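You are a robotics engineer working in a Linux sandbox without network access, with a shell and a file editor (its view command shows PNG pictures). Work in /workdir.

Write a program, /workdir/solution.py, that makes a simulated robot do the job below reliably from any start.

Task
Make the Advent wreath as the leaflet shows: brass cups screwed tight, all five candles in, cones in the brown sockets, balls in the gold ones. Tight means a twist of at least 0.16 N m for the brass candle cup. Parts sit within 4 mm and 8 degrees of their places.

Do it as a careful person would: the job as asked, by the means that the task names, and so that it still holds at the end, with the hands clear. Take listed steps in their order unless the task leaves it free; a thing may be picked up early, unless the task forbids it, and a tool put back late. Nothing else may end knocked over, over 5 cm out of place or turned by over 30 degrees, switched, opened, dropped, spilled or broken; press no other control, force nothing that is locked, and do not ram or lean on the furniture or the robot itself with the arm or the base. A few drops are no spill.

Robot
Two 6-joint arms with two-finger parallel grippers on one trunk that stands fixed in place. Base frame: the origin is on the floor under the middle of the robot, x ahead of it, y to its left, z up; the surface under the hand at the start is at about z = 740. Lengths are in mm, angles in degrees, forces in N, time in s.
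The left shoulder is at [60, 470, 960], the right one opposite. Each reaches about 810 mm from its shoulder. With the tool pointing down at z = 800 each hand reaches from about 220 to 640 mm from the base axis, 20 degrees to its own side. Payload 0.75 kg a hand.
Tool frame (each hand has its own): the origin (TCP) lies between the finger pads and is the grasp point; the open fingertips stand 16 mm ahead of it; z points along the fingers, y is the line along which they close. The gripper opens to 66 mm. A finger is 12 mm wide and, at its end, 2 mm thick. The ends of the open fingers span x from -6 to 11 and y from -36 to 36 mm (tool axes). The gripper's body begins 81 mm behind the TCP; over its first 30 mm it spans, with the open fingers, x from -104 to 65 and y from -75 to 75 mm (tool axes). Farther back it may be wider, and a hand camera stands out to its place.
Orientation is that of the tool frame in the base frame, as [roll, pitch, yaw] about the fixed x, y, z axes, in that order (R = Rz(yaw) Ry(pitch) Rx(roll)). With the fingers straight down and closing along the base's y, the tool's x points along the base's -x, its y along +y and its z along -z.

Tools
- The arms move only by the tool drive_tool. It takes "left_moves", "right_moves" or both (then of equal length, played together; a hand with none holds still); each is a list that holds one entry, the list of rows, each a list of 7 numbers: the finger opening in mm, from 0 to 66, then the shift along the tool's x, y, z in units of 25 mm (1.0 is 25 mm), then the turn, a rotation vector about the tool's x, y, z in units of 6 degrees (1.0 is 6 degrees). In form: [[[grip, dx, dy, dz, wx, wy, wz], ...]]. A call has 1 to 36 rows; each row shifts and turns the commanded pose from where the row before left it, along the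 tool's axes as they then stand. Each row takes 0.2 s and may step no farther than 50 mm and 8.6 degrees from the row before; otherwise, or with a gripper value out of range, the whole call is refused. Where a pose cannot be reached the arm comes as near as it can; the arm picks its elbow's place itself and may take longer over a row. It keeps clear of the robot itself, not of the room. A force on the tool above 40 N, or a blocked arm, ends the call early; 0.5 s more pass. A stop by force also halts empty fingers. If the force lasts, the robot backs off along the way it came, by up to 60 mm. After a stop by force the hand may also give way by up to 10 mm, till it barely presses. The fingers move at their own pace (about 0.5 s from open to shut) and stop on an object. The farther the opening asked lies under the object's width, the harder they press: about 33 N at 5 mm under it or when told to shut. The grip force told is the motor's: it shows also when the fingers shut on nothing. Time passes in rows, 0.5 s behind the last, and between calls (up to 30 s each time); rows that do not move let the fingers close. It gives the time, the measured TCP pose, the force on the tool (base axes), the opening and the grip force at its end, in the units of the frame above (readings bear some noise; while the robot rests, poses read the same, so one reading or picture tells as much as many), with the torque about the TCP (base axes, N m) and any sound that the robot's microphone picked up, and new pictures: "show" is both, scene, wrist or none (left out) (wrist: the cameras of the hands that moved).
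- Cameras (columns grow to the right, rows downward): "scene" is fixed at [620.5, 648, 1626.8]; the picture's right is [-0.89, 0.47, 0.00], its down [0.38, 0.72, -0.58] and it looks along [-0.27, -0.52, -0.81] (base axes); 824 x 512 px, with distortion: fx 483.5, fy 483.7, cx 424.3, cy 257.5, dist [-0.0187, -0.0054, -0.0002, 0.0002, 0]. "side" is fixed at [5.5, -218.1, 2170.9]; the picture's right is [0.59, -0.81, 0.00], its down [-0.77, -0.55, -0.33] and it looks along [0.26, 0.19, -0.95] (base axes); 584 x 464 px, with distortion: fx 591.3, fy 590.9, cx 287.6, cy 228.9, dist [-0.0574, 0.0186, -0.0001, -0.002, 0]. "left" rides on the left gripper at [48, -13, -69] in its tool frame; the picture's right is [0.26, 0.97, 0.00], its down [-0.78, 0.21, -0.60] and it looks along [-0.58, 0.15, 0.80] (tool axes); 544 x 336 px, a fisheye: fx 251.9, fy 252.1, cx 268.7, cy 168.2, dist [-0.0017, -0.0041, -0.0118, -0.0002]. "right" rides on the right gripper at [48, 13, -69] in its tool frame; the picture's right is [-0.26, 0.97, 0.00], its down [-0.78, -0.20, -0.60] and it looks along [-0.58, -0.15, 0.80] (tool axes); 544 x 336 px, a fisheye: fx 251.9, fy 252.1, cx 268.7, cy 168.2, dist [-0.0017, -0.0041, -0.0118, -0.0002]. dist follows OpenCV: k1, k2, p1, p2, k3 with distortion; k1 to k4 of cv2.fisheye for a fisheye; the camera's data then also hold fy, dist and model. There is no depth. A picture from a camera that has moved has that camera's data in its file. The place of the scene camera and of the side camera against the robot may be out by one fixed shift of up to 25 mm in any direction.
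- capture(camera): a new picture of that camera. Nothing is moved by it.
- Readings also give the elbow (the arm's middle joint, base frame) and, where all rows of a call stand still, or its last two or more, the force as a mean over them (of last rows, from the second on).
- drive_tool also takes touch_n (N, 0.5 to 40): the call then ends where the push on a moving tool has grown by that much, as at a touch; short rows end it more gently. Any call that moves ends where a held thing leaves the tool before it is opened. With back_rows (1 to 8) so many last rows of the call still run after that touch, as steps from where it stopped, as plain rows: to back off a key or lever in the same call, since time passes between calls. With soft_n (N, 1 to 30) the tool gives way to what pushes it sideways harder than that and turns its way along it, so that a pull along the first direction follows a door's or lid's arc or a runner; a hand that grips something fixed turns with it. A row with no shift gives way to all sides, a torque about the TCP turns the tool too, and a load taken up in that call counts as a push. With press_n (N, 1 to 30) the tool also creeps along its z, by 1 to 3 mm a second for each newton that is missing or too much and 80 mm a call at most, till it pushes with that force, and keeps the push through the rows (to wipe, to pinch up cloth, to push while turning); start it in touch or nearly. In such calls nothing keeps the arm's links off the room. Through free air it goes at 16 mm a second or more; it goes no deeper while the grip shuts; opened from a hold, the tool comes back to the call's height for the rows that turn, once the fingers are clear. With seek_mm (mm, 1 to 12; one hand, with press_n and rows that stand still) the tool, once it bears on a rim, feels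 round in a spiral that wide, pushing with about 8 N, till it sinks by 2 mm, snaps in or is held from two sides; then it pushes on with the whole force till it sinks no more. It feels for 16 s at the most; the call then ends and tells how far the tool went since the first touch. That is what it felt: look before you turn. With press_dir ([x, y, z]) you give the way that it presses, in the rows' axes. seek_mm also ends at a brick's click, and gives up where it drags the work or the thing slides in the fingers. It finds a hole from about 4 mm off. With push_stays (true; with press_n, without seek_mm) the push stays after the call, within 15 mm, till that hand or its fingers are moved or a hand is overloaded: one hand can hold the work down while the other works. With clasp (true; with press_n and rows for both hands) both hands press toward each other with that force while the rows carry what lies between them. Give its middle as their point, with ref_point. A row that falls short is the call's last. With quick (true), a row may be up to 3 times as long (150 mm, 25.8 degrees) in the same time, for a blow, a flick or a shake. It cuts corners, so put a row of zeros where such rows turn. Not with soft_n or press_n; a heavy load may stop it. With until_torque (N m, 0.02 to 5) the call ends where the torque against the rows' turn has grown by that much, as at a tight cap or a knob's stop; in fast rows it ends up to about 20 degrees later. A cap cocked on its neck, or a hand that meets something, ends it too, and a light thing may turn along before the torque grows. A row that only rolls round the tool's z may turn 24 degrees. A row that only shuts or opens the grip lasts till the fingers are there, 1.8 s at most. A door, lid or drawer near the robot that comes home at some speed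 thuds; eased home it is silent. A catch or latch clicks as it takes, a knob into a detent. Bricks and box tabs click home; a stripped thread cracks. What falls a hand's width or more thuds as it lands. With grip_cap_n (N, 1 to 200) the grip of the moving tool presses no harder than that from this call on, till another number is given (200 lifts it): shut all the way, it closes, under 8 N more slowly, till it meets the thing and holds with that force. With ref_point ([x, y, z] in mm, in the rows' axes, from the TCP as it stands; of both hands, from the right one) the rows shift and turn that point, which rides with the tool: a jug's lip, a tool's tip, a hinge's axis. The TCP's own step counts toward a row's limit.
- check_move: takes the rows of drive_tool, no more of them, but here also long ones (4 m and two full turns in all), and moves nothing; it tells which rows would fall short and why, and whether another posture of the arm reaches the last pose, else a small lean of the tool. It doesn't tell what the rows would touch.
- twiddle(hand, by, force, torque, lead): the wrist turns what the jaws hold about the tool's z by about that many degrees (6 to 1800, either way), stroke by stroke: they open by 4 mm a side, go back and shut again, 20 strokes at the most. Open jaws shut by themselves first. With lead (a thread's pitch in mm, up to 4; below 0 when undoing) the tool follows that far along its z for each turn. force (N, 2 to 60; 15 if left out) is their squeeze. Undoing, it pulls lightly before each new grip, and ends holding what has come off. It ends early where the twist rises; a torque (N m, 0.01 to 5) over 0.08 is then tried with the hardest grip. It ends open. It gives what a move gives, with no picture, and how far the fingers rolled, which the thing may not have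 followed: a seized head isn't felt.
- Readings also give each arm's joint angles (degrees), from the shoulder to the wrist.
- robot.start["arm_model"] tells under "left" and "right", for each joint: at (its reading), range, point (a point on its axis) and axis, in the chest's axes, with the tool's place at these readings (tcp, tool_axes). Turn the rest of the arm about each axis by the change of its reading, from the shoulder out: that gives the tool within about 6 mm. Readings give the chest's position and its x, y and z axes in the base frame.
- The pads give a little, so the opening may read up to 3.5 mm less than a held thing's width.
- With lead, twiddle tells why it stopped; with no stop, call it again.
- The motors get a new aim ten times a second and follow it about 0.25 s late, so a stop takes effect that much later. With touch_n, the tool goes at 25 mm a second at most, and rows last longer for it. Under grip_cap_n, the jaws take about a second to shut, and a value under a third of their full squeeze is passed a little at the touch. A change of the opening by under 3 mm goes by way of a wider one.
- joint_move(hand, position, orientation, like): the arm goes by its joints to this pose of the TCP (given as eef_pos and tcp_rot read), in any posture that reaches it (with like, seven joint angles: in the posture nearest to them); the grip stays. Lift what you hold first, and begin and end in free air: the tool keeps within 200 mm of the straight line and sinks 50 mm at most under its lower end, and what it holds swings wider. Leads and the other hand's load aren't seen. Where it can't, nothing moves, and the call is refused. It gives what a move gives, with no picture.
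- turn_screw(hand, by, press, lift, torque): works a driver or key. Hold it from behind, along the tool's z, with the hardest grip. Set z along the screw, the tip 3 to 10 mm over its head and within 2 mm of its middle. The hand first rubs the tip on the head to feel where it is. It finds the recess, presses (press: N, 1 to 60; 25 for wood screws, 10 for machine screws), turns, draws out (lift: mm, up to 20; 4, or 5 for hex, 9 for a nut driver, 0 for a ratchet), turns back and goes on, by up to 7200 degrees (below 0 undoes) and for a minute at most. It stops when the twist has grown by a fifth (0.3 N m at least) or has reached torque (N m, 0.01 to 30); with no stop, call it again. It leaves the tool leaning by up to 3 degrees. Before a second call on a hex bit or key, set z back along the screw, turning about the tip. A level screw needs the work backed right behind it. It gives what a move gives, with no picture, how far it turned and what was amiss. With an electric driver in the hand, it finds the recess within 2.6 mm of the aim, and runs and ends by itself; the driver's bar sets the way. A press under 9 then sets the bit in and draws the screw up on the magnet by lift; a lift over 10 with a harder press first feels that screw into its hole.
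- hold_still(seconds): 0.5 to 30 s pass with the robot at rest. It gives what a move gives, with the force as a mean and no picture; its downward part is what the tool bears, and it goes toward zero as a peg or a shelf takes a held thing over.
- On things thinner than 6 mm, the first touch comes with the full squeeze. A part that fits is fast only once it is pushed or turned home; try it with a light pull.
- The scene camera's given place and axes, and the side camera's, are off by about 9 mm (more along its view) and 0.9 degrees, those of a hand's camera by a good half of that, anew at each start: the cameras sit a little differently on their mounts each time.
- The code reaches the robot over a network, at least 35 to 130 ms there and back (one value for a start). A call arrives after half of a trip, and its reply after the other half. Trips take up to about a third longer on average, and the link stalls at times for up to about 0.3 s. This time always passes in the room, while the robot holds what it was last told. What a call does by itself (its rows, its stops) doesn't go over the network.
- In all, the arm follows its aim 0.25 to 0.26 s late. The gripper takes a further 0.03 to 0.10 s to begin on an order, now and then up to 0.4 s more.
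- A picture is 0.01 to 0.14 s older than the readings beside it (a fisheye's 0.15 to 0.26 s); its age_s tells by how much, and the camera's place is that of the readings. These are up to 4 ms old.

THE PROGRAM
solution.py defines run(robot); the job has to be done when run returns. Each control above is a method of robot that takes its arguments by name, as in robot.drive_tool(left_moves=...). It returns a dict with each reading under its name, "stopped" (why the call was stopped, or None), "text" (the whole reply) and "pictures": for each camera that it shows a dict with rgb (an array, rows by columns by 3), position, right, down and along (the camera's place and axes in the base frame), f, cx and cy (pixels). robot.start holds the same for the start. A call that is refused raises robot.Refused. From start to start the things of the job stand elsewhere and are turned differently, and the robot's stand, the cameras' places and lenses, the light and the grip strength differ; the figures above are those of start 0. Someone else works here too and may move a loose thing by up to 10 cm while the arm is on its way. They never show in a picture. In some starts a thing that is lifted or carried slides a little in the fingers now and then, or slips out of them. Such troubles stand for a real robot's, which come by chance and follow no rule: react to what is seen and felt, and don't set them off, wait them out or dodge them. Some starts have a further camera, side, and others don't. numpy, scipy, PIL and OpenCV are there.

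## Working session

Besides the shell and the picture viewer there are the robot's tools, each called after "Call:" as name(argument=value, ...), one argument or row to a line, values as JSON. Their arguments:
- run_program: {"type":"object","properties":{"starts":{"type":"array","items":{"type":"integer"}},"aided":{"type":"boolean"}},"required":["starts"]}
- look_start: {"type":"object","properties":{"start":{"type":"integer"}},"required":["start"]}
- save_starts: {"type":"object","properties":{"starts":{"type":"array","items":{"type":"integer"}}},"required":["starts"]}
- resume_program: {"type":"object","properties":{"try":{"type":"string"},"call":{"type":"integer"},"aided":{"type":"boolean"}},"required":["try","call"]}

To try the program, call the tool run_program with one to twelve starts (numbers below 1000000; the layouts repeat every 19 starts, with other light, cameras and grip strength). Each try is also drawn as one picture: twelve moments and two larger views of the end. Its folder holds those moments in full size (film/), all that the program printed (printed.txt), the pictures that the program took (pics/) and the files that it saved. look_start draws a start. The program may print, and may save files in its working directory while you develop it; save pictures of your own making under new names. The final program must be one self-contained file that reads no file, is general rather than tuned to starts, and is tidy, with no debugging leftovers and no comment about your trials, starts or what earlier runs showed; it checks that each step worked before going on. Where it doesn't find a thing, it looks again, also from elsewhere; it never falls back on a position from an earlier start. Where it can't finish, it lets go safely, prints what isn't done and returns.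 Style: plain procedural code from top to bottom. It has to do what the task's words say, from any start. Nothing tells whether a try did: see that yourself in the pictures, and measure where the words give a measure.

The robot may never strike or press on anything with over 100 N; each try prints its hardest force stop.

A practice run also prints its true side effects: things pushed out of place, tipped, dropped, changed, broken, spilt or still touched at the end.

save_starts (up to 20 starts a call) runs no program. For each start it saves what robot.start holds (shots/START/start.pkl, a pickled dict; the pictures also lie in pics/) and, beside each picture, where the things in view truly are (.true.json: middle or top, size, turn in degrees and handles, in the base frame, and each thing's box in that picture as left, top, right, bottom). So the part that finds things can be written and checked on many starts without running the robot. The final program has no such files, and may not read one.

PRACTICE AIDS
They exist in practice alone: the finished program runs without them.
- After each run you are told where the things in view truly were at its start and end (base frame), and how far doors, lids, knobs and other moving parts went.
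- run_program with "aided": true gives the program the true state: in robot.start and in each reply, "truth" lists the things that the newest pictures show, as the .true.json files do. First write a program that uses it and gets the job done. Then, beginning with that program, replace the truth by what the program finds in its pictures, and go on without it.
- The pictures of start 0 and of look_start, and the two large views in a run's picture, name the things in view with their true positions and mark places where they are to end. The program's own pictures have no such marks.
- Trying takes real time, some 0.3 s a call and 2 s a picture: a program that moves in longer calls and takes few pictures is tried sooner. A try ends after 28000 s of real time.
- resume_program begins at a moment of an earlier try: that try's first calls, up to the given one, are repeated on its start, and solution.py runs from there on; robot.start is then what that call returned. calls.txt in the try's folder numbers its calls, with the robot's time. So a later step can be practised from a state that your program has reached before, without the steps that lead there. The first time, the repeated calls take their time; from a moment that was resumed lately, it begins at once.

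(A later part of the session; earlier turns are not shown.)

```bash
sed -n 1130,1680p /workdir/solution.py
```

```text
        score, yaw, i = max(best)
        if score > 0.15:
            WORLD["boxes"][name] = table[i], rot_z(yaw)
            timber[box_distance(name, table)[0].reshape(timber.shape) < 15] = 0


def leaflet_distance(points):
    """How far points are from the leaflet, a tent card whose frame lies amid its front foot."""
    p, R = WORLD["leaflet"]
    x, y, z = np.moveaxis((points - p) @ R, -1, 0)
    depth = LEAFLET_HEIGHT * np.tan(LEAFLET_LEAN)
    face = (np.abs(x - depth) - depth) * np.cos(LEAFLET_LEAN) + z * np.sin(LEAFLET_LEAN)
    gaps = np.array([np.maximum(face, z - LEAFLET_HEIGHT), np.abs(y) - LEAFLET_WIDTH / 2])
    return np.where(gaps.min(0) > 0, np.hypot(*gaps), gaps.max(0))


def find_leaflet(views):
    """Place the leaflet where white card meets the table along its foot and both its sides."""
    slope, half = np.array([np.sin(LEAFLET_LEAN), 0, np.cos(LEAFLET_LEAN)]), LEAFLET_WIDTH / 2
    across = np.array([0.0, 1.0, 0.0])
    rim = [(y * across, -slope) for y in np.linspace(-190, 190, 12)]
    rim += [(s * half * across + h * slope, s * across) for s in (1, -1) for h in (10, 25, 40, 55, 70)]
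    P, out = (np.array(x) for x in zip(*rim))
    X, Y = np.meshgrid(np.arange(480.0, 760, 6), np.arange(-300.0, 240, 10))
    feet = np.stack([X.ravel(), Y.ravel(), np.full(X.size, TABLE)], -1)
    best = []
    for yaw in np.radians(np.arange(-21, 22, 3)):
        score = np.zeros(len(feet))
        for view in views:
            uv = [project(view, feet[:, None] + (P + d * out) @ rot_z(yaw).T) for d in (-6, 8)]
            white = [sample(view["maps"]["card"], u) for u in uv]
            score += ((white[0] - white[1]) * sample(view["free"], uv[0]) * sample(view["free"], uv[1])).sum(1)
        best.append((score.max(), yaw, int(score.argmax())))
    score, yaw, i = max(best)
    WORLD["leaflet"] = feet[i], rot_z(yaw)


def find_ring(views):
    """Place the ring by these pictures, wherever it is now."""
    views = [with_depth(view) for view in views]
    found = fit(views, ring_edges, *WORLD["ring"], doubt([10, 10, 2], [1, 1, 4]), (12, 8, 5, 3, 3))
    if found["share"] < 0.55:
        found = max(filter(None, map(search_ring, views)), key=lambda f: f["count"], default=None)
    if found is None:
        raise Trouble("the ring was not found")
    if 0 < len(mounted("cup")) < 4:
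        turned = [fit(views, ring_edges, found["p"], rot_z(k * np.pi / 2) @ found["R"], doubt(2, 1), (3,)) for k in range(4)]
        found = max(turned, key=lambda f: f["share"] + 0.08 * (f is turned[0]))
    set_ring(found["p"], found["R"])


def survey():
    """Look over the whole table with both hands, from somewhat different places each time."""
    dx, dy, turn = ((0, 0, 0), (-20, 20, 15), (10, -20, -15))[WORLD["surveys"] % 3]
    WORLD["surveys"] += 1
    views, of_ring = [], []
    for hand in sorted(SIDE, key=parked):
        s = SIDE[hand]
        park(OTHER[hand])
        for x, y, yaw, pitch in ((280, 50, -75, 0), (250, 130, -60, 2), (270, 170, -20, -10), (390, 330, -75, 5),
                                 (440, 450, 30, -20), (310, 400, -30, 0), (250, 440, 0, -10)):
            travel(hand, np.array([x + dx, s * (y + dy), 1000.0]), pointing(s * (yaw + turn), pitch), OPEN)
            views.append(look(hand))
        of_ring += views[-7:-4]
        park(hand)
    find_ring(of_ring)
    find_leaflet(views)
    find_boxes(views)
    list_seated(views)
    wipe_fittings(views)
    list_loose(views, 1, 0.55)
    list_loose(views, 3, 0.07)


# ---------------------------------------------------------------- keeping clear

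WALL_FROM_RING = 620.0
CRUISE = TABLE + 150
# Sections of a finger: tool z, least and greatest tool x, inner and outer face beyond the pad.
FINGER_SECTIONS = [(16, -2, 9, 0, 2), (5, -6, 12, 0.5, 7), (-8, -11, 15, 1, 13), (-22, -17, 19, 2, 19),
                   (-36, -22, 24, 3, 25), (-50, -28, 28, 4, 28), (-65, -26, 22, 4, 26)]
FINGER_BALLS = np.array([(x, y, z, 1) for z, x0, x1, *faces in FINGER_SECTIONS for y in faces
                         for x in np.linspace(x0, x1, int((x1 - x0) / 14) + 2)], float)
BODY_BALLS = np.array([(x, y, -85, 13) for x in (-16, 10) for y in np.linspace(-65, 65, 9)]
                      + [(x, y, -117, 21) for x in (-100, -72) for y in (-10, 10)]
                      + [(-45, 0, -122, 16), (-8, 0, -118, 30), (0, 0, -160, 42), (0, 0, -200, 40)], float)


def arm_balls(hand, q, width, held=None):
    """Balls (x, y, z, radius) that cover the hand, what it holds and the forearm."""
    p, R, joints, _ = chain(hand, q + ARM[hand]["offset"])
    side = -13 * SIDE[hand]
    finger = FINGER_BALLS + [0, width / 2, 0, 0]
    balls = [finger, finger * [1, -1, 1, 1], BODY_BALLS, [(55, side, -83, 13), (35, side, -90, 12)]]
    if held:
        balls.append([(*(held["p"] + max(z, 0.7 * r) * held["axis"]), r) for r, z in SLICES[held["kind"]]])
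    balls = np.concatenate(balls)
    balls[:, :3] = p + balls[:, :3] @ R.T
    forearm = [(*(joints[3] + s * (joints[2] - joints[3])), 42) for s in (0.2, 0.4, 0.6, 0.8, 1.0)]
    return np.vstack([balls, forearm])


def posts(ignore=()):
    """The ring and the parts, as upright cylinders (x, y, radius, top)."""
    rows = [(*spot(k, 0)[:2], 7.5, TABLE + SOCKET_TOP) for k in range(12) if k % 3 < 2]
    rows += [(*spot(k, 0)[:2], WORLD["band"], TABLE + 21) for k in range(12)] + [(*spot(CENTRE, 0)[:2], 31, TABLE + 23)]
    for thing in WORLD["things"]:
        if not any(thing is t for t in ignore):
            lean, widest = np.hypot(*thing["axis"][:2]), 0
            for r, z in SLICES[thing["kind"]][::-1]:
                x, y, z = thing["p"] + z * thing["axis"]
                if r > widest or not standing(thing):
                    rows.append((x, y, r, z + r * lean))
                widest = max(widest, r)
    return np.array(rows)


def clearance_gauge(hand, width, ignore=(), held=None, other_too=False):
    """A function of the joint angles: the least gap between this arm and everything else."""
    cylinders, other = posts(ignore), ARM[OTHER[hand]]
    beside = arm_balls(OTHER[hand], other["q"], other["width"])[::2]

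    def clearance(q):
        balls = arm_balls(hand, q, width, held)
        P, r = balls[:, :3], balls[:, 3]
        out = cdist(P[:, :2], cylinders[:, :2]) - cylinders[:, 2]
        over = P[:, 2:] - cylinders[:, 3]
        from_foot = np.abs(P - shoulder(hand)) - [FOOT_SIZE, FOOT_SIZE, FOOT_TOP - shoulder(hand)[2]]
        gaps = [np.where((out > 0) & (over > 0), np.sqrt(out ** 2 + over ** 2), np.maximum(out, over)).min(1),
                np.maximum(P[:, 0] - PLATFORM_EDGE, P[:, 2] - PLATFORM_TOP), P[:, 2] - TABLE + 8,
                np.linalg.norm(np.maximum(from_foot, 0), axis=1), P[:, 1] - WORLD["wall"], leaflet_distance(P)]
        gaps += [np.maximum(*box_distance(name, P)) + 3 for name in WORLD["boxes"]]
        if other_too:
            gaps.append((cdist(P, beside[:, :3]) - beside[:, 3]).min(1) - 10)
        return (np.min(gaps, 0) - r).min()
    return clearance


def upward(hand, q, height, step=25.0):
    """Joint angles straight up to a tool height, drawing in where the arm gets too short."""
    p, R = forward(hand, q + ARM[hand]["offset"])
    path = [q]
    for z in np.linspace(p[2], height, int(max(0, height - p[2]) / step + 0.8) + 1)[1:]:
        p[2] = z
        for _ in range(12):
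            q = joints_for(hand, p, R)
            if q is not None and np.abs(q - path[-1]).max() < 0.5:
                path.append(q)
                break
            p = p - 5 * radial(path[-1][0])
        else:
            break
    return path


def rise(hand, by, step=25.0):
    follow(hand, upward(hand, ARM[hand]["q"], ARM[hand]["p"][2] + by, step)[1:])


def travel(hand, p, R, grip=None):
    """Go up, across and down to a pose, by the lowest way that keeps clear of everything."""
    arm = ARM[hand]
    if arm["adrift"]:
        anchor(hand)
    goal = reachable(hand, p, R)
    clearance = clearance_gauge(hand, max(arm["width"], grip or 0), held=arm["held"], other_too=True)
    leaving, arriving = min(clearance(arm["q"]), 14) - 4, min(clearance(goal), 14) - 4
    lowest = CRUISE if not arm["held"] and np.linalg.norm((p - arm["p"])[:2]) > 70 else 0
    lowest, ways = max(p[2], arm["p"][2], lowest), []
    for height in np.arange(lowest, max(lowest + 1, 1160), 25):
        up, down = upward(hand, arm["q"], height), upward(hand, goal, height)[::-1]
        ends = min([clearance(q) - leaving for q in up] + [clearance(q) - arriving for q in down])
        for drawn_in in (0, 1, 2):
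            middle = (up[-1] + down[0]) / 2 + drawn_in * np.radians([0, -12, 14, 0, 0, 0])
            across = between(hand, up[-1], middle) + between(hand, middle, down[0]) if drawn_in else \
                between(hand, up[-1], down[0])
            margin = min([ends] + [clearance(q) - 20 for q in [up[-1]] + across])
            ways.append((margin, up[1:] + across + down[1:]))
            if margin >= 0:
                break
        if margin >= 0:
            break
    margin, path = max(ways, key=lambda way: way[0])
    if margin < -12:
        raise Trouble("the %s hand has no clear way to %s" % (hand, np.round(p)))
    stopped = follow(hand, path, grip)
    if stopped:
        raise Trouble("the %s hand was stopped: %s" % (hand, stopped))


def parked(hand):
    return bool(np.linalg.norm(ARM[hand]["p"] - parking(hand)[0]) < 30)


def park(hand):
    if not parked(hand):
        travel(hand, *parking(hand))


# ---------------------------------------------------------------- choosing grasps

# Where the pads meet a part (height on its axis, and how far ahead of the tool's origin), and its width there.
GRIP = {"cup": (26.0, 8.0, 28.0), "pillar": (80.0, 2.0, 50.0), "cone": (40.0, 5.0, 31.0), "ball": (48.0, 5.0, 38.0),
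        "candle": (90.0, 9.0, 17.0)}
# Angles between tool and part at which the hand's camera sees the part's foot, the best first.
ANGLES = {"cup": (0, 12, 24), "pillar": (0, 10, 20), "cone": (20, 30, 40), "ball": (20, 30, 40), "candle": (10, 0, 20, 25)}
LYING_ANGLES = (40, 50, 60, 30)
# Angles for a part that is only laid down again; below zero the camera is on the side of its top.
# ENDWISE stands for taking a lying cup by its two ends.
ENDWISE = 180
SHIFT_ANGLES = (0, 20, 40, 46, 60, 75, 86, 96, 110, 140, -20, -60, -75, -86, -96, -110, -140, ENDWISE)
# The tilts at which it may be let go; from a slant a cup falls on to its foot.
SHIFT_TILTS = {"cup": (0, 35, 104), "pillar": (0, 90), "cone": (86, 111), "ball": (70, 97), "candle": (0, 91)}
STEADY_TILTS = dict(TILTS, cone=(86, 111, 0), ball=(70, 97, 0))


def hold_on(thing, R):
    """Where along its axis a part is gripped in this attitude of the tool, and the room that it takes up there."""
    kind, (x, y, z) = thing["kind"], R.T @ thing["axis"]
    height, _, width = GRIP[kind]
    if kind == "cup" and abs(y) > 0.7:                  # by its ends
        return 17.0, 42.0
    if kind == "cup" and z > 0.2:                       # from below, by its base
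        return 6.0, 40.0
    if kind == "cup":                                   # slanting fingers have to clear the base
        return height + min(4.0, 7 * np.hypot(x, y)), width
    if kind == "pillar" and (z > 0.05 or thing["axis"][2] < -0.95):      # from below, or on its head: near its foot
        return 20.0, width
    return height, width


def narrow(thing, R):
    """The least opening that lets the fingers pass round a part."""
    return hold_on(thing, R)[1] + 12


def opening(hand, thing, q):
    """How far to open the fingers round a part in this posture: wider where there is room."""
    least = narrow(thing, forward(hand, q + ARM[hand]["offset"])[1])
    return min(OPEN, least + np.clip(2 * clearance_gauge(hand, least, (thing,))(q) - 10, 0, 10))


def grip_point(thing, R):
    return thing["p"] + hold_on(thing, R)[0] * thing["axis"] - GRIP[thing["kind"]][1] * R[:, 2]


def hover_distance(thing):
    """How far back along the tool the fingertips are clear of a part."""
    height, ahead, width = GRIP[thing["kind"]]
    return (SHAPE[thing["kind"]][-1][1] - height if standing(thing) else width / 2) + 38 - ahead


def hover_point(thing, R):
    return grip_point(thing, R) - hover_distance(thing) * R[:, 2]


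def merit(hand, poses, clearance):
    """How well the arm works through these tool poses, the first being the one that needs care; None if it cannot.
    A pose like those in which it has failed more than once counts for less."""
    postures = [joints_for(hand, *pose) for pose in poses]
    if any(q is None or q[4] < np.radians(18) or np.abs(q[[3, 5]]).max() > np.radians(162) for q in postures):
        return None
    gap = min(clearance(q) for q in postures)
    elbow, wrist, spin = np.degrees(postures[0][[2, 4, 5]])
    stretch = max(0, 44 - elbow, 32 - np.degrees(postures[-1][2]))
    failures = sum(h == hand and np.linalg.norm(p - poses[0][0]) < 110 and np.trace(R.T @ poses[0][1]) > 2.6
                   for h, p, R in WORLD["failures"])
    worth = min(gap, 12) - abs(spin) / 50 - stretch / 3 - max(0, 35 - wrist) / 3 - 6 * max(0, failures - 1)
    return worth if gap > 2 else None


def best_of(options):
    """The (merit, choice) pair of the highest merit, or None."""
    return max((option for option in options if option[0] is not None), key=lambda option: option[0], default=None)


def grasp_merit(hand, thing, R, clearance):
    p, hover = grip_point(thing, R), hover_point(thing, R)
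    return merit(hand, [(point, R) for point in (p, (p + hover) / 2, hover, p + 50 * UP)], clearance)


def attitudes(hand, thing, angle):
    """The tool's attitudes at this angle to a part's axis, with the fingers closing level."""
    x, y, z = thing["axis"]
    tilt, heading = np.degrees([np.arccos(z), np.arctan2(y, x)])
    if angle == ENDWISE:
        return [pointing(heading + across, pitch) for across in (90, -90) for pitch in (0, 15, -15, 30, -30, 45, -45)
                if thing["kind"] == "cup" and 75 < tilt < 120]
    if abs(z) > 0.95:
        pitch = angle if z > 0 else angle % 360 - 180
        return [pointing(bearing(hand, thing["p"]) + turn, pitch) for turn in range(-150, 151, 15) if -50 < pitch < 100]
    return [pointing(heading + 90 - 90 * s, angle - s * tilt) for s in (1, -1) if abs(angle - s * tilt) < 55]


def choose_grasp(hand, thing, angle, ignore=(), skew=False):
    """The best attitude of the tool at this angle to a part: (merit, attitude), or None.
    With skew, the fingers may at need close a little askew on a lying part."""
    options = [(0, R) for R in attitudes(hand, thing, angle)]
    if skew and abs(thing["axis"][2]) < 0.5:
        turns = (-10, 10) if thing["kind"] == "pillar" else (-12, 12, -24, 24)
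        options += [(abs(turn) / 4, rot_z(np.radians(turn)) @ R) for _, R in options for turn in turns]
    clearance = options and clearance_gauge(hand, narrow(thing, options[0][1]), (thing, *ignore))
    return best_of((worth - drawback, R) for drawback, R in options
                   for worth in [grasp_merit(hand, thing, R, clearance)] if worth is not None)


def part_at(kind, place):
    """The part of this kind at a place of the ring, real or imagined."""
    return mounted(kind).get(place) or new_part(kind, spot(place, SEAT[kind]), place=place)


def seating_merit(hand, goal, angle, thing, spare):
    """How well a part gripped at this angle can be seated, with so many mm of reach to spare; None if it cannot."""
    farther = dict(goal, p=goal["p"] + spare * radial(np.radians(bearing(hand, goal["p"]))))
    worth, R = choose_grasp(hand, goal, angle, (thing,)) or (None, None)
    return worth if R is not None and grasp_merit(hand, farther, R, lambda q: 12) is not None else None


def best_route(things, places, spare=18.0):
    """The best way to take one of these parts to one of these places: (hand, part, angle, goal), or None."""
    routes, seatings = [], {}
    for thing in things:
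        kind = thing["kind"]
        for hand in SIDE:
            for rank, angle in enumerate(ANGLES[kind] if standing(thing) else LYING_ANGLES * (kind in PICKS)):
                grasp = choose_grasp(hand, thing, angle)
                for place in places if grasp else ():
                    key, goal = (hand, angle, place, thing["place"]), part_at(kind, place)
                    if key not in seatings:
                        seatings[key] = seating_merit(hand, goal, angle, thing, spare)
                    if seatings[key] is not None:
                        merits = grasp[0], seatings[key]
                        drawback = 0.7 * rank + 4 * WORLD["fell short"].count((hand, angle, place))
                        routes.append((min(merits) + 0.3 * max(merits) - drawback, (hand, thing, angle, goal)))
    return (best_of(routes) or (None, None))[1]


def relayed_route(kind, place, spare):
    """A route that fills a place; if no hand reaches both it and a loose part, one by way of a nearer place."""
    parts = mounted(kind)
    route = best_route([parts[place]] if place in parts else loose(kind), [place], spare)
    if route or place in parts:
        return route
    stages = [k for k in usable(kind) if best_route([part_at(kind, k)], [place], spare) and best_route(loose(kind), [k])]
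    return best_route([parts[k] for k in stages if k in parts], [place], spare) or best_route(loose(kind), stages)


def clear_spots(hand, room, ignore=()):
    """A few points of the bare table within a hand's easy reach; those with this much room and near the ring first."""
    X, Y = np.meshgrid(np.arange(240.0, 620, 20), np.arange(-560.0, 561, 20))
    points = np.stack([X.ravel(), Y.ravel(), np.full(X.size, TABLE)], -1)
    points = points[np.abs(np.linalg.norm((points - shoulder(hand))[:, :2], axis=1) - 420) < 140]
    cylinders, from_ring = posts(ignore), np.linalg.norm(points - WORLD["ring"][0], axis=1)
    gaps = np.min([(cdist(points[:, :2], cylinders[:, :2]) - cylinders[:, 2]).min(1), from_ring - RING_RADIUS,
                   points[:, 0] - PLATFORM_EDGE, points[:, 1] - WORLD["wall"], leaflet_distance(points)]
                  + [box_distance(name, points)[0] for name in WORLD["boxes"]], 0)
    spots = []
    for i in np.argsort(0.05 * from_ring - np.minimum(gaps, room)):
        if len(spots) < 4 and gaps[i] > room / 2 and all(np.linalg.norm(points[i] - s) > 70 for s in spots):
            spots.append(points[i])
    return spots


def rests(hand, kind, tilts, ignore=()):
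    """Poses in which a hand might leave a part on the bare table."""
    return [resting(kind, point, heading, tilt) for tilt in tilts
            for point in clear_spots(hand, 60 + 0.25 * SHAPE[kind][-1][1] * (1 + (tilt > 0)), ignore)
            for heading in range(0, 360, 30 if tilt else 360)]


def at_rest(goal):
    """Where a part that is let go in this pose ends."""
    return goal if tilt_of(goal) > 45 else new_part(goal["kind"], np.r_[goal["p"][:2], TABLE])


def shifts(thing, tilts, ignore=()):
    """The ways to lay a part down anew at one of these tilts, as pairs of merit and route, the best first."""
    ways = []
    for hand in SIDE:
        grasps = [(angle, grasp[0]) for angle in SHIFT_ANGLES
                  for grasp in [choose_grasp(hand, thing, angle, ignore, skew=True)] if grasp]
        for goal in rests(hand, thing["kind"], tilts, (thing, *ignore)) if grasps else ():
            way = best_of((min(worth, landing[0]) - abs(abs(angle) - tilt_of(thing)) / 20, (hand, thing, angle, goal))
                          for angle, worth in grasps
                          for landing in [choose_grasp(hand, goal, angle, (thing, *ignore))] if landing)
            ways += [way] if way else []
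    return sorted(ways, key=lambda way: -way[0])


def best_shift(things, places):
    """A way to lay an awkward part down anew so that a route opens, or so that it can be stood up next;
    failing that, one that takes it out of a tight spot or nearer upright."""
    for thing in things:
        upright = [tilt for tilt in SHIFT_TILTS[thing["kind"]] if tilt < 45]
        ways = []
        for tilts in (upright, SHIFT_TILTS[thing["kind"]][len(upright):]):
            found = shifts(thing, tilts)
            ways += [way for _, way in found]
            for some in (found[:3], found[3:12], found[12:]):
                ends = [at_rest(way[3]) for _, way in some]
                route = best_route(ends, places)
                if route:
                    return next(way for (_, way), end in zip(some, ends) if end is route[1])
        if ways and tilt_of(ways[0][3]) < min(45, tilt_of(thing) - 30):
            return ways[0]
        for way in ways if upright and not standing(thing) else ():
            if any(worth > 6 for worth, _ in shifts(way[3], upright, (thing,))):
                return way
        cramped = all((choose_grasp(hand, thing, angle) or [0])[0] < 6 for hand in SIDE for angle in SHIFT_ANGLES)
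        if ways and (cramped or tilt_of(ways[0][3]) < tilt_of(thing) - 30):
            return ways[0]
    return None


# ---------------------------------------------------------------- picking up and putting in

# Sideways offsets (mm) for one try after another at a hole that the part does not enter.
SEARCH = [(0, 0), (-0.5, 0), (-1, 0), (0.5, 0), (0, 1), (0, -1), (0, 0), (-1.5, 1), (-1.5, -1), (1.5, 1), (1.5, -1),
          (-2.5, 0), (0, 0), (1.5, 0)]


def fit_afresh(views, thing, outline):
    """This outline or a clearly better one, of a part that rests or leans near there in any way."""
    kind = thing["kind"]
    guesses = [guess for tilt in TILTS[kind] for guess in candidates(views, kind, tilt, 3)
               if np.linalg.norm(middle_of(guess) - middle_of(thing)) < 40]
    fits = [fit_resting(views, guess, 3, close=True) for guess in guesses]
    best = max([outline] + [f for f in fits if f["share"] > max(0.6, outline["share"] + 0.2)], key=lambda f: f["share"])
    fits = [fit_leaning(views, guess, best) for guess in (thing, *guesses) if best["share"] < 0.7]
    if kind == "cup" and not astray([thing]):       # seen along its axis, it might as well be a fallen ball
        fits = [f for f in fits if f and abs(unit(views[0]["c"] - f["p"]) @ f["axis"]) < 0.95]
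    return max(filter(None, [best] + fits), key=lambda f: f["share"])


def locate(hand, thing, off_by):
    """Look at a part from close by and correct its pose; from the first look it may prove to lie quite otherwise."""
    view, kind = look(hand), thing["kind"]
    views = [with_depth(view, thing)]
    if kind in PICKS and not standing(thing):
        found = fit_lying(views, thing, off_by, (70, 86, 97, 111, 135, 180))
    else:
        found = fit_resting(views, thing, off_by, close=True)
    if found["share"] < 0.6 and off_by > 5 and thing["place"] is None:
        found = fit_afresh(views, thing, found)
    if found["share"] < 0.45 or found["count"] < 20:
        WORLD["refuted"].append(dict(thing))
        raise Trouble("a %s is not where it was thought to be" % kind)
    thing.update(p=found["p"], axis=found["axis"])


def fit_held(hand, view, slide, swing, turn=0.0, above=-1.0):
    """Fit the held part, which may have slid (mm) and swung (degrees) between the pads, beginning with a turn."""
    thing, R = held_part(hand, view["tool"]), view["tool"][1]
    kind, axes = thing["kind"], np.kron(np.eye(2), R)
    if ARM[hand]["width"] < GRIP[kind][2] / 4:
        ARM[hand]["held"] = None
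        raise Trouble("a part slipped out of the %s hand" % hand)
    axis = from_vector(np.radians(turn) * R[:, 1]) @ thing["axis"]
    lean = swing if kind in PICKS else min(swing, 1.0)
    found = fit_part([view], new_part(kind, thing["p"] + GRIP[kind][0] * (thing["axis"] - axis), axis),
                     axes @ doubt([slide, min(slide, 1.0), slide], [lean, swing, lean]) @ axes.T,
                     max(2.0, 1.3 * slide), above, "rose" if kind == "candle" else None)
    sides, end = (found["good"][found["label"] == label] for label in (1, 2))
    found["whole"] = kind not in PICKS or (sides.sum() > 0.6 * len(sides) + 1 and end.sum() > 0.5 * len(end) + 1)
    return found


def clearly_better(found, than):
    return found["count"] > 1.15 * than["count"] + 5


def take_held(hand, view, found):
    p, R = view["tool"]
    ARM[hand]["held"].update(p=R.T @ (found["p"] - p), axis=R.T @ found["axis"])


def measure_held(hand, view, over_table=False):
    """See how the part lies in the fingers; returns whether all of it, with its stem, was made out."""
    pick, fits = ARM[hand]["held"]["kind"] in PICKS, [fit_held(hand, view, 1.5, 3.0)]
    if over_table or not pick:
        fits.append(fit_held(hand, view, 7.0, 10.0))
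    if over_table and not fits[0]["whole"]:
        fits += [fit_held(hand, view, 3.0, 8.0, turn) for turn in (-12, 12, -24, 24, -36, 36)]
    other = max(fits, key=lambda f: (f["whole"], f["count"]))
    found = other if other["whole"] > fits[0]["whole"] or clearly_better(other, fits[0]) else fits[0]
    if found["whole"]:
        take_held(hand, view, found)
    return found["whole"]


def watch_held(hand, view):
    """Over the ring, where a pick's stem hardly shows: follow a slide of the held part; returns whether it has moved."""
    kind = ARM[hand]["held"]["kind"]
    if kind == "candle":
        return not measure_held(hand, view)
    still, slid, swung = (fit_held(hand, view, *freedom) for freedom in ((0.1, 0.15), (7.0, 0.15), (7.0, 10.0)))
    found = swung if kind not in PICKS and clearly_better(swung, slid) else slid
    if clearly_better(found, still):
        take_held(hand, view, found)
    return clearly_better(found, still) or (swung["whole"] and clearly_better(swung, still))


def lacks_wick(view, pillar):
    """Whether this picture shows the upper end of a standing pillar, and no wick on it."""
    top = pillar["p"] + SHAPE["pillar"][-1][1] * pillar["axis"]
    if not standing(pillar) or unit(view["c"] - top)[2] < 0.6:
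        return False
    X, Y = np.meshgrid(*[np.arange(-12, 12.1, 0.5)] * 2)
    light = np.log(sample(view["image"], project(view, top + np.stack([X, Y, 0 * X], -1))).mean(2) + 12)
    thin_and_dark = cv2.morphologyEx(cv2.GaussianBlur(light, (0, 0), 0.8), cv2.MORPH_BLACKHAT, np.ones((7, 7), np.uint8))
    return thin_and_dark[8:-8, 8:-8].max() < 0.07


def hover_over(hand, thing, R):
    """Bring the open fingers near a part and see just where it is."""
    park(OTHER[hand])
    travel(hand, hover_point(thing, R), R, opening(hand, thing, reachable(hand, grip_point(thing, R), R)))
    locate(hand, thing, 7)


def close_in(hand, thing, R):
    """Bring the open fingers round a part, aiming by the hand's camera."""
    if np.linalg.norm(hover_point(thing, R) - ARM[hand]["p"]) > 5:
        move(hand, hover_point(thing, R), R, step=15)
    move(hand, grip_point(thing, R) - 3 * R[:, 2], R, step=15)
    locate(hand, thing, 2.5)
    if np.linalg.norm(grip_point(thing, R) - ARM[hand]["p"]) > 14:
        raise Trouble("the fingers did not get round a %s" % thing["kind"])
    settle(hand, np.zeros(3), grip_point(thing, R), across=1.2, height=2.0)


def pick_up(hand, thing, angle, skew=False):
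    """Grip and lift a part; returns False if it proves to be turned otherwise than thought, which needs another plan."""
    arm, kind = ARM[hand], thing["kind"]
    R, expected = choose_grasp(hand, thing, angle, skew=skew)[1], thing["axis"]
    hover_over(hand, thing, R)
    if kind == "pillar" and lacks_wick(arm["view"], thing):
        thing.update(p=thing["p"] + SHAPE[kind][-1][1] * thing["axis"], axis=-thing["axis"], place=None)
    if thing["axis"] @ expected < np.cos(np.radians(10)):
        thing["surprises"] = thing.get("surprises", 0) + 1
        if thing["surprises"] < 4:
            return False
    close_in(hand, thing, R)
    p, R = here(hand)
    height, width = hold_on(thing, R)
    drive(hand, [arm["q"]], 0, rest=3)
    if abs(arm["width"] - width) > (14 if kind == "cup" and not standing(thing) else 6):
        raise Trouble("the fingers did not close well on a %s" % kind)
    axis = unit(R.T @ thing["axis"] * ([0, 1, 0] if angle == ENDWISE else [1, kind in PICKS, 1]))
    middle = R.T @ (thing["p"] + height * thing["axis"] - p) * [1, 0, 1]
    arm["held"] = {"kind": kind, "p": middle - height * axis, "axis": axis, "angle": angle}
```

```bash
sed -n 1680,2210p /workdir/solution.py
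```

```text
    arm["held"] = {"kind": kind, "p": middle - height * axis, "axis": axis, "angle": angle}
    forget(thing)
    rise(hand, 45, step=12)
    return True


def holding(hand, foot, R, axis=UP):
    """The tool pose near this attitude that holds the part along this axis with its foot at this point."""
    held = ARM[hand]["held"]
    for _ in range(2):
        R = from_vector(np.cross(R @ held["axis"], axis)) @ R
    return foot - R @ held["p"], R


def see_ring(view, off_by=4.0):
    """Fit the ring in this picture and take over its pose; returns whether it was seen."""
    found = fit([with_depth(view)], ring_edges, *WORLD["ring"], doubt([off_by, off_by, 1.0], [0.3, 0.3, off_by / 4]),
                (max(5, 3 * off_by), max(4, 2 * off_by), 4, 3))
    if found["share"] < 0.5 or found["count"] < 25:
        return False
    set_ring(found["p"], found["R"])
    view["ring"] = found["p"], found["R"]
    return True


def look_for_ring(hand):
    """Find the ring again from high above."""
    centre = WORLD["ring"][0]
    yaw = bearing(hand, centre)
    reach = min(np.linalg.norm((centre - shoulder(hand))[:2]) - 130, 470)
    travel(hand, np.r_[(shoulder(hand) + reach * radial(np.radians(yaw)))[:2], 1040], pointing(yaw, 15))
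    find_ring([look(hand)])


def mouth_in(view, kind, place):
    """The middle of a place's mouth, as this posture of the arm sees it."""
    p, R = view["ring"]
    return p + R @ (MOUTH[kind] * UP + (0 if place == CENTRE else PLACES[place]))


def landmarks(hand, place, pose):
    """How much of the ring near a place the hand's camera would see from this tool pose."""
    view, (p, R) = ARM[hand]["view"], pose
    points = np.array([spot(k, 30) for k in range(13)])
    uv = project(view, view["tool"][0] + (points - p) @ R @ view["tool"][1].T)
    return sample(view["free"], uv[None])[0] @ (60 / (60 + np.linalg.norm(points - spot(place, 30), axis=1)))


def choose_landing(hand, goal):
    """The tool attitude that best brings the held part into the pose of the goal: (merit, attitude), or None."""
    held, options = ARM[hand]["held"], []
    clearance = clearance_gauge(hand, narrow(held, np.eye(3)))
    angle = ENDWISE if held["angle"] == ENDWISE else np.degrees(np.arctan2(-held["axis"][0], -held["axis"][2]))
    for R in [R for R in attitudes(hand, goal, angle) if R @ held["axis"] @ goal["axis"] > 0]:
        p, R = holding(hand, goal["p"], R, goal["axis"])
        back, above = p - hover_distance(goal) * R[:, 2], (p + 50 * UP, R)
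        worth = merit(hand, [(p, R), ((p + back) / 2, R), (back, R), above], clearance)
        if worth is not None and goal["place"] is not None:
            worth += 2 * min(2.0, landmarks(hand, goal["place"], above))
        options.append((worth, R))
    return best_of(options)


def find_rest(hand, tilts):
    """Where and how to leave the held part on the bare table, at the first of these tilts that can be had."""
    goals = rests(hand, ARM[hand]["held"]["kind"], tilts)
    for goal in goals + [dict(goal, p=goal["p"] + 10 * UP) for goal in goals]:
        if (choose_landing(hand, goal) or [0])[0] > 4:
            return goal
    raise Trouble("there is no room on the table")


def inspect_held(hand):
    """Measure a held pick over the bare table, where its dark stem shows."""
    for _ in range(2):
        goal = find_rest(hand, [0, 70])
        travel(hand, *holding(hand, goal["p"] + 35 * UP, choose_landing(hand, goal)[1], goal["axis"]))
        if measure_held(hand, look(hand), over_table=True):
            return
    raise Trouble("the stem of the held %s does not show" % goal["kind"])


def choose_place(hand, wanted):
    """The wanted place or, if the held part cannot be brought there, another free one; with the tool's attitude."""
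    kind = ARM[hand]["held"]["kind"]
    for place in sorted(set(usable(kind)) - set(mounted(kind)), key=lambda k: k != wanted):
        landing = choose_landing(hand, part_at(kind, place))
        if landing:
            return place, landing[1]
        WORLD["fell short"].append((hand, ARM[hand]["held"]["angle"], place))
    raise Trouble("the %s cannot be brought to a place" % kind)


def viewpoint(hand, place, R):
    """A pose near a place from which the camera sees the ring past the held part."""
    held, back = ARM[hand]["held"], unit(R[:, 0] * [1, 1, 0])
    above = spot(place, MOUTH[held["kind"]] + 26)
    pose, cup = holding(hand, above, R), held["kind"] == "cup"
    aside = holding(hand, above + (4 * UP - 25 * back if cup else 45 * UP + 70 * back), R)
    if cup or landmarks(hand, place, pose) < 1.3:
        return pose if merit(hand, [aside], clearance_gauge(hand, 30, held=held)) is None else aside
    return pose


def line_up(hand, place):
    """Bring the held part upright just above a place; returns the place and its mouth."""
    kind, inspected = ARM[hand]["held"]["kind"], False
    for _ in range(4):
        place, R = choose_place(hand, place)
        travel(hand, *viewpoint(hand, place, R))
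        view = look(hand)
        if watch_held(hand, view) and kind in PICKS and not inspected:
            inspect_held(hand)
            inspected = True
        elif see_ring(view):
            mouth = mouth_in(view, kind, place)
            p, R = holding(hand, mouth + 20 * UP, R)
            travel(hand, p, R) if np.linalg.norm(p - ARM[hand]["p"]) > 50 else move(hand, p, R, step=15)
            move(hand, *holding(hand, mouth + 7 * UP, R), step=8)
            view = look(hand)
            watch_held(hand, view)
            return place, mouth_in(view, kind, place) if see_ring(view, 1.0) else mouth
        else:
            look_for_ring(hand)
    raise Trouble("the %s could not be lined up with its place" % kind)


def lower(hand, point, depth):
    """Lower the held part in short steps to this point and up to so much deeper, till it bears on something."""
    foot, push = ARM[hand]["held"]["p"], 2.5
    reached = point[2] - tip_at(hand, foot)[2]
    while reached < depth + 5 and push < 8:
        nudge(hand, foot, point - (reached + 3) * UP, step=4, push=push)
        before, reached = reached, point[2] - tip_at(hand, foot)[2]
        push = 2.5 if reached > before + 1 else push + 3 + 3 * (ARM[hand]["wrench"][2] > 4.5)


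def head_is_home(hand, place):
    """Whether the held pick's head shows just where it is when the stem has gone inside the socket, not beside it."""
    view, kind = look(hand), ARM[hand]["held"]["kind"]
    found = max((fit_held(hand, view, 3.0, 10.0, turn, above=23) for turn in (0, -20, 20)), key=lambda f: f["count"])
    if not see_ring(view, 1.5):
        return True
    off = found["p"] + MIDDLE[kind] * (found["axis"] - UP) - mouth_in(view, kind, place) + (MOUTH[kind] - SEAT[kind]) * UP
    return found["share"] > 0.56 and np.hypot(off[0], off[1]) < 4


def is_in(hand, mouth, depth):
    """Whether the held part has gone to the bottom of the hole at this mouth."""
    held, pressed = ARM[hand]["held"], here(hand)
    kind = held["kind"]
    if kind == "cup":
        watch_held(hand, look(hand))
    miss = min((p + R @ held["p"] - mouth for p, R in (pressed, here(hand))), key=lambda miss: miss[2])
    return min(0.68 * depth, 11) < -miss[2] < depth + 4 and np.hypot(miss[0], miss[1]) < (3.5 if kind == "cup" else 6)


def let_go(hand, thing):
    """Open the fingers and draw back from a part."""
    arm = ARM[hand]
    arm["held"] = None
    forget(thing)
    WORLD["things"].append(thing)
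    drive(hand, [arm["q"]], rest=1)
    set_grip(hand, max(opening(hand, thing, arm["q"]), arm["width"] + 12))
    p, R = here(hand)
    back = p - hover_distance(thing) * R[:, 2]
    if joints_for(hand, back, R) is None:
        rise(hand, back[2] - p[2], step=15)
    else:
        move(hand, back, R, step=15)


def check_seat(hand, thing):
    """Look whether a part that was let go sits right."""
    view = look(hand)
    see_ring(view, 8 if thing["home"] else 4)
    found = fit_seated([with_depth(view, thing)], thing)
    if found["share"] < 0.4 or not found["sits"]:
        thing["home"] = False
        raise Trouble("the %s does not sit right" % thing["kind"])


def put_in(hand, place):
    """Set the held part into a place, push it home and check that it sits."""
    held = ARM[hand]["held"]
    kind = held["kind"]
    depth = MOUTH[kind] - SEAT[kind] - THREAD * (kind == "cup")
    if kind != "candle" and not measure_held(hand, look(hand)):
        inspect_held(hand)
    times_down = 0
    for out, across in SEARCH[:5] if kind == "cup" else SEARCH:         # a cup that jams is held askew
        place, mouth = line_up(hand, place)
        aim = mouth + rot_z(ARM[hand]["q"][0]) @ [out - 0.4, across, 0]
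        settle(hand, held["p"], aim + 2 * UP, across=0.8)
        lower(hand, aim, depth)
        if is_in(hand, mouth, depth):
            times_down += 1
            if kind not in PICKS or times_down > 3 or head_is_home(hand, place):
                break
        rise(hand, mouth[2] + 25 - tip_at(hand, held["p"])[2], step=8)
        if kind in PICKS:
            inspect_held(hand)
    else:
        raise Trouble("the %s did not go into its place" % kind)
    thing = new_part(kind, spot(place, MOUTH[kind] - depth), place=place)
    let_go(hand, thing)
    check_seat(hand, thing)
    thing["home"] = kind != "cup"


def set_down(hand, goal):
    """Leave the held part on the table in the pose of the goal."""
    landing = choose_landing(hand, goal) or choose_landing(hand, goal := find_rest(hand, STEADY_TILTS[goal["kind"]]))
    travel(hand, *holding(hand, goal["p"] + 35 * UP, landing[1], goal["axis"]))
    measure_held(hand, look(hand), over_table=True)
    move(hand, *holding(hand, goal["p"] + 8 * UP, landing[1], goal["axis"]), step=8)
    lower(hand, goal["p"], 0)
    let_go(hand, at_rest(goal))


def free_hand(hand):
    """After trouble: set down what the hand holds, or else open the fingers and rise."""
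    arm = ARM[hand]
    if not parked(hand):
        drive(hand, [arm["q"]], None if arm["held"] else max(arm["grip"], arm["width"] + 14), rest=1)
        rise(hand, min(70, 1030 - arm["p"][2]))
    anchor(hand)
    if arm["held"]:
        set_down(hand, find_rest(hand, STEADY_TILTS[arm["held"]["kind"]]))


# ---------------------------------------------------------------- screwing the cups tight

SCREWER = "right"
# The twist to reach (N m), with room above the 0.16 asked, and the least that counts.
TWIST_AIM, TWIST_LEAST = 0.23, 0.2
# The squeeze (N) that the pads need to hold that twist on a cup's narrow sleeve.
FIRM_SQUEEZE = 26.0
ROLLS = np.arange(-160, 161, 10)
# The point between the fingers' ends, and how far (degrees) they turn between two spokes before they touch one.
FINGER_ENDS, SPOKE_PLAY = np.array([3.5, 0.0, 16.0]), 18.0


def free_sweep(point, ignore=None):
    """The longest range (degrees) through which the wrist can roll above a stud at this point."""
    R = pointing(bearing(SCREWER, point))
    q, above = (joints_for(SCREWER, np.r_[point[:2], TABLE + z], R) for z in (56, 110))
    if q is None or above is None or q[2] < np.radians(36):
        return 0, 0
    clearance = clearance_gauge(SCREWER, 42, (ignore,))
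    blocked = [-1] + [k for k, a in enumerate(ROLLS) if clearance(np.r_[q[:5], np.radians(a)]) < 8] + [len(ROLLS)]
    first, last = max(zip(blocked, blocked[1:]), key=lambda pair: pair[1] - pair[0])
    return (ROLLS[first + 1], ROLLS[last - 1]) if last - first > 2 else (0, 0)


def dish_pose(yaw, pitch, height, spare=0.0):
    """The tool's pose with the ends of the open fingers either side of the dish, at this height."""
    R, ends = pointing(yaw, pitch), spot(CENTRE, height + 5.5 * np.sin(np.radians(pitch)))
    return ends + spare * radial(np.radians(bearing(SCREWER, ends))) - R @ FINGER_ENDS, R


def choose_stroke(degrees):
    """How to turn the ring by all or some of this angle: the tool's first yaw, its pitch and the angle."""
    clearance, options = clearance_gauge(SCREWER, OPEN), []
    for stroke in degrees * np.array([1, 0.6, 0.3]):
        sweep = stroke + SPOKE_PLAY * np.sign(stroke)
        for yaw in np.degrees(to_vector(WORLD["ring"][1])[2]) + np.arange(45, 360, 90):
            for pitch in range(0, 25, 4):
                poses = [dish_pose(yaw + s * sweep, pitch, z) for s, z in ((1, 40), (0.5, 40), (0, 40), (0, 60))]
                worth = merit(SCREWER, poses, clearance)
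                if worth is not None and all(joints_for(SCREWER, *dish_pose(yaw + s * sweep, pitch, 60, 8)) is not None
                                             for s in (0, 1)):
                    options.append((worth - pitch / 4 + 8 * stroke / degrees, (yaw, pitch, stroke)))
    if not options:
        raise Trouble("the ring cannot be reached to turn it")
    return best_of(options)[1]


def turn_ring(degrees):
    """Put the open fingers down between the spokes and turn the ring anticlockwise by one stroke."""
    hand = SCREWER
    park(OTHER[hand])
    yaw, pitch, degrees = choose_stroke(degrees)
    sweep = degrees + SPOKE_PLAY * np.sign(degrees)
    travel(hand, *dish_pose(yaw, pitch, 60), OPEN)
    if not see_ring(look(hand)):
        raise Trouble("the ring is not where it was")
    move(hand, *dish_pose(yaw, pitch, 30), step=10)
    see_ring(look(hand), 1.0)
    for height in (26, 19, 12, 6, 1.5):
        p, R = dish_pose(yaw, pitch, height)
        settle(hand, FINGER_ENDS, p + R @ FINGER_ENDS, across=0.9, height=1.0, tries=3)
    if tip_at(hand, FINGER_ENDS)[2] - (p + R @ FINGER_ENDS)[2] < 3.5:
        follow(hand, [reachable(hand, *dish_pose(yaw + s * sweep, pitch, 1.0)) for s in np.linspace(0.05, 1, 20)])
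        move(hand, *dish_pose(yaw + sweep - 8 * np.sign(degrees), pitch, 2.0))
        set_ring(WORLD["ring"][0], rot_z(np.radians(degrees)) @ WORLD["ring"][1])
    rise(hand, 50, step=10)
    if not see_ring(look(hand), 10):
        look_for_ring(hand)


def workable(studs, degrees):
    """Those of these studs that the wrist could work on from straight above, were the ring turned so far."""
    p, R = WORLD["ring"]
    set_ring(p + 8 * radial(np.radians(bearing(SCREWER, p))) * bool(degrees), rot_z(np.radians(degrees)) @ R)
    sweeps = {k: np.ptp(free_sweep(spot(k, 0), mounted("cup").get(k))) for k in studs}
    set_ring(p, R)
    return [k for k in studs if sweeps[k] >= (220 if degrees else 160)]


def ring_turn():
    return np.degrees(to_vector(WORLD["ring"][1] @ WORLD["ring at first"].T)[2])


def handy_turn():
    """The angle, close to how the ring stood at first, at which the farthest cup is nearest to a hand."""
    def farthest(degrees):
        cups = WORLD["ring"][0] + PLACES[2::3] @ (rot_z(np.radians(degrees)) @ WORLD["ring at first"]).T
        return max(600, cdist(cups[:, :2], [shoulder(hand)[:2] for hand in SIDE]).min(1).max()) + 0.3 * abs(degrees)
    return min(range(-14, 15, 2), key=farthest)


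def turn_ring_to(degrees):
    """Turn the ring in strokes till it stands at this angle from how it stood at first."""
    for _ in range(10):
        left = (degrees - ring_turn() + 180) % 360 - 180
        if abs(left) < 6:
            return
        turn_ring(left / np.ceil(abs(left) / 64))
    raise Trouble("the ring does not turn")


def shut_on_cup(hand, width):
    set_grip(hand, 0)
    if abs(ARM[hand]["width"] - width) > 4:
        raise Trouble("the fingers did not close well on a cup")


def run_down(hand, low, high):
    """Turn a cup in strokes of the wrist till it stops; returns the twist that the wrist's own friction takes."""
    arm, turned, idle = ARM[hand], 0, [0.1]
    while turned < 1800:
        set_grip(hand, 40)
        roll(hand, low - np.degrees(arm["q"][5]), 23)
        shut_on_cup(hand, GRIP["cup"][2])
        stopped = roll(hand, high - low - 15, 12 if turned < 500 else 9, until_torque=0.12)
        turned += np.degrees(arm["q"][5]) - low
        if stopped:
            return np.mean(idle)
        idle.append(np.clip(arm["wrench"][5], 0.06, 0.13))
    raise Trouble("a cup does not take the thread")


def grip_collar(hand, cup, R):
    """Take a cup by its wide collar, where the pads hold a greater twist than on its sleeve."""
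    let_go(hand, cup)
    hover_over(hand, cup, R)
    close_in(hand, cup, R)
    set_grip(hand, 52)
    settle(hand, FINGER_ENDS, np.r_[cup["p"][:2], TABLE + SEAT["cup"] + 5], height=1.2)
    drive(hand, [ARM[hand]["q"]])
    shut_on_cup(hand, 39)


def tighten(hand, idle):
    """Turn on in small steps while pressing down; returns the greatest twist held over three of them."""
    arm, twists, held = ARM[hand], [], 0.0
    nudge(hand, np.zeros(3), arm["p"] - 2.5 * UP)
    while len(twists) < 8 and held < TWIST_AIM:
        roll(hand, 2.5, 3)
        twists.append(arm["wrench"][5] - idle)
        held = max(held, sum(twists[-3:]) / 3)
    return held


def screw_tight(cup):
    """Turn a cup home and measure its twist."""
    hand, arm = SCREWER, ARM[SCREWER]
    low, high = free_sweep(cup["p"], cup)
    down = pointing(bearing(hand, cup["p"]))
    for _ in range(3):
        now = np.degrees(arm["q"][5]) if np.linalg.norm(arm["p"] - cup["p"]) < 150 else 0
        R = down @ rot_z(np.radians(np.clip(now, low, high)))
        hover_over(hand, cup, R)
        close_in(hand, cup, R)
        idle = run_down(hand, low, high)
        twist = tighten(hand, idle) if arm["squeeze"] > FIRM_SQUEEZE else 0.0
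        if twist < TWIST_LEAST:
            grip_collar(hand, cup, down @ rot_z(np.radians((low + high) / 2 - 10)))
            twist = tighten(hand, idle)
        let_go(hand, cup)
        if twist >= TWIST_LEAST:
            cup["home"] = True
            return check_seat(hand, cup)
    raise Trouble("a cup does not get tight")


# ---------------------------------------------------------------- the job

STEPS = ("cup", "pillar", "cone", "ball", "candle")
NAMES = {"cup": "brass cups screwed tight", "pillar": "pillar candle in the dish", "cone": "cones in the brown sockets",
         "ball": "balls in the gold sockets", "candle": "red candles in the cups"}


def carry(route, kind):
    if route is None:
        WORLD["band"] = BARE_BAND
        raise Trouble("no loose %s is within reach" % kind)
    hand, thing, angle, goal = route
    if not pick_up(hand, thing, angle, skew=goal["place"] is None):
        return
    if goal["place"] is None:
        set_down(hand, goal)
    else:
        put_in(hand, goal["place"])


def bring_round(degrees):
    """Turn the ring, and look again if that may have carried a loose part along."""
    carried = astray([t for kind in STEPS for t in loose(kind)])
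    turn_ring_to(degrees)
    if carried:
        survey()


def next_cup():
    """Screw a cup tight, or bring one to a stud, or turn the ring to bring studs within reach."""
    studs = workable(unfinished("cup"), 0)
    for stud in studs:
        if stud in mounted("cup"):
            return screw_tight(mounted("cup")[stud])
    for cups in (astray(loose("cup")), loose("cup") if studs else []):
        route = best_route(cups, studs) or best_shift(cups, studs or BELONGS["cup"])
        if route:
            return carry(route, "cup")
    if studs:
        return carry(None, "cup")
    turn = max(range(-180, 181, 15), key=lambda a: (len(workable(unfinished("cup"), a)), -abs(a)))
    if not turn:
        raise Trouble("no stud can be brought within reach")
    bring_round(ring_turn() + turn)


def next_part(kind):
    """Fill the place farthest from the loose parts, or else lay an awkward part down anew."""
    parts, supplier = mounted(kind), shoulder("left" if kind in PICKS else "right")
    places = [k for k in unfinished(kind) if k in usable(kind)]
    for place in sorted(places, key=lambda k: (k not in parts, -np.linalg.norm(spot(k, 0) - supplier))):
        route = relayed_route(kind, place, 18) or relayed_route(kind, place, 6)
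        if route:
            return carry(route, kind)
    carry(best_shift(loose(kind), places) or best_shift(loose(kind), usable(kind)), kind)


def recover(trouble):
    """Free the hands and look at everything again."""
    print("Trouble:", trouble)
    WORLD["failures"] += [(hand, *here(hand)) for hand in SIDE if not parked(hand)]
    for hand in SIDE:
        free_hand(hand)
    survey()


def next_action(abandoned):
    """Do what comes next by the leaflet; returns False when nothing is left."""
    steps = [kind for kind in STEPS if kind not in abandoned and set(unfinished(kind)) & set(usable(kind))]
    WORLD["step"] = steps[0] if steps else None
    if WORLD["step"] == "cup":
        next_cup()
    elif abs(ring_turn()) > 22 and "turn" not in abandoned and not mounted("pillar"):
        WORLD["step"] = "turn"
        bring_round(handy_turn())
    elif steps:
        next_part(steps[0])
    else:
        return False
    return True


def assemble():
    """Work through the leaflet, looking again after each trouble and once more at the end.
    A step is given up after seven troubles with no headway."""
    troubles, trouble, checked, fewest = [], None, False, np.inf
    for _ in range(150):
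        missing = sum(len(unfinished(kind)) for kind in STEPS)
        if missing < fewest:
            troubles, fewest = [step for step in troubles if step != WORLD["step"]], missing
        try:
            if trouble:
                recover(trouble)
                trouble = None
            if next_action([step for step in troubles if troubles.count(step) >= 7]):
                checked = False
            elif checked:
                return
            else:
                survey()
                checked = True
        except Exception as error:          # whatever went wrong, free the hands and look again
            trouble = error
            troubles.append(WORLD["step"])
            if troubles.count(WORLD["step"]) > 9:
                return


def withdraw(hand):
    """Leave the hand empty and clear of the work."""
    for _ in range(3):
        try:
            free_hand(hand)
            return park(hand)
        except Exception as trouble:
            print("Trouble:", trouble)


def run(robot):
    begin(robot)
    try:
        calibrate()
        WORLD.update({"ring at first": WORLD["ring"][1], "wall": WORLD["ring"][0][1] - WALL_FROM_RING})
        survey()
        assemble()
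    except Exception as trouble:
        print("Trouble:", trouble)
    for hand in SIDE:
        withdraw(hand)
    for kind in STEPS:
        if unfinished(kind):
            print("Not done: %s (%d missing)" % (NAMES[kind], len(unfinished(kind))))
```

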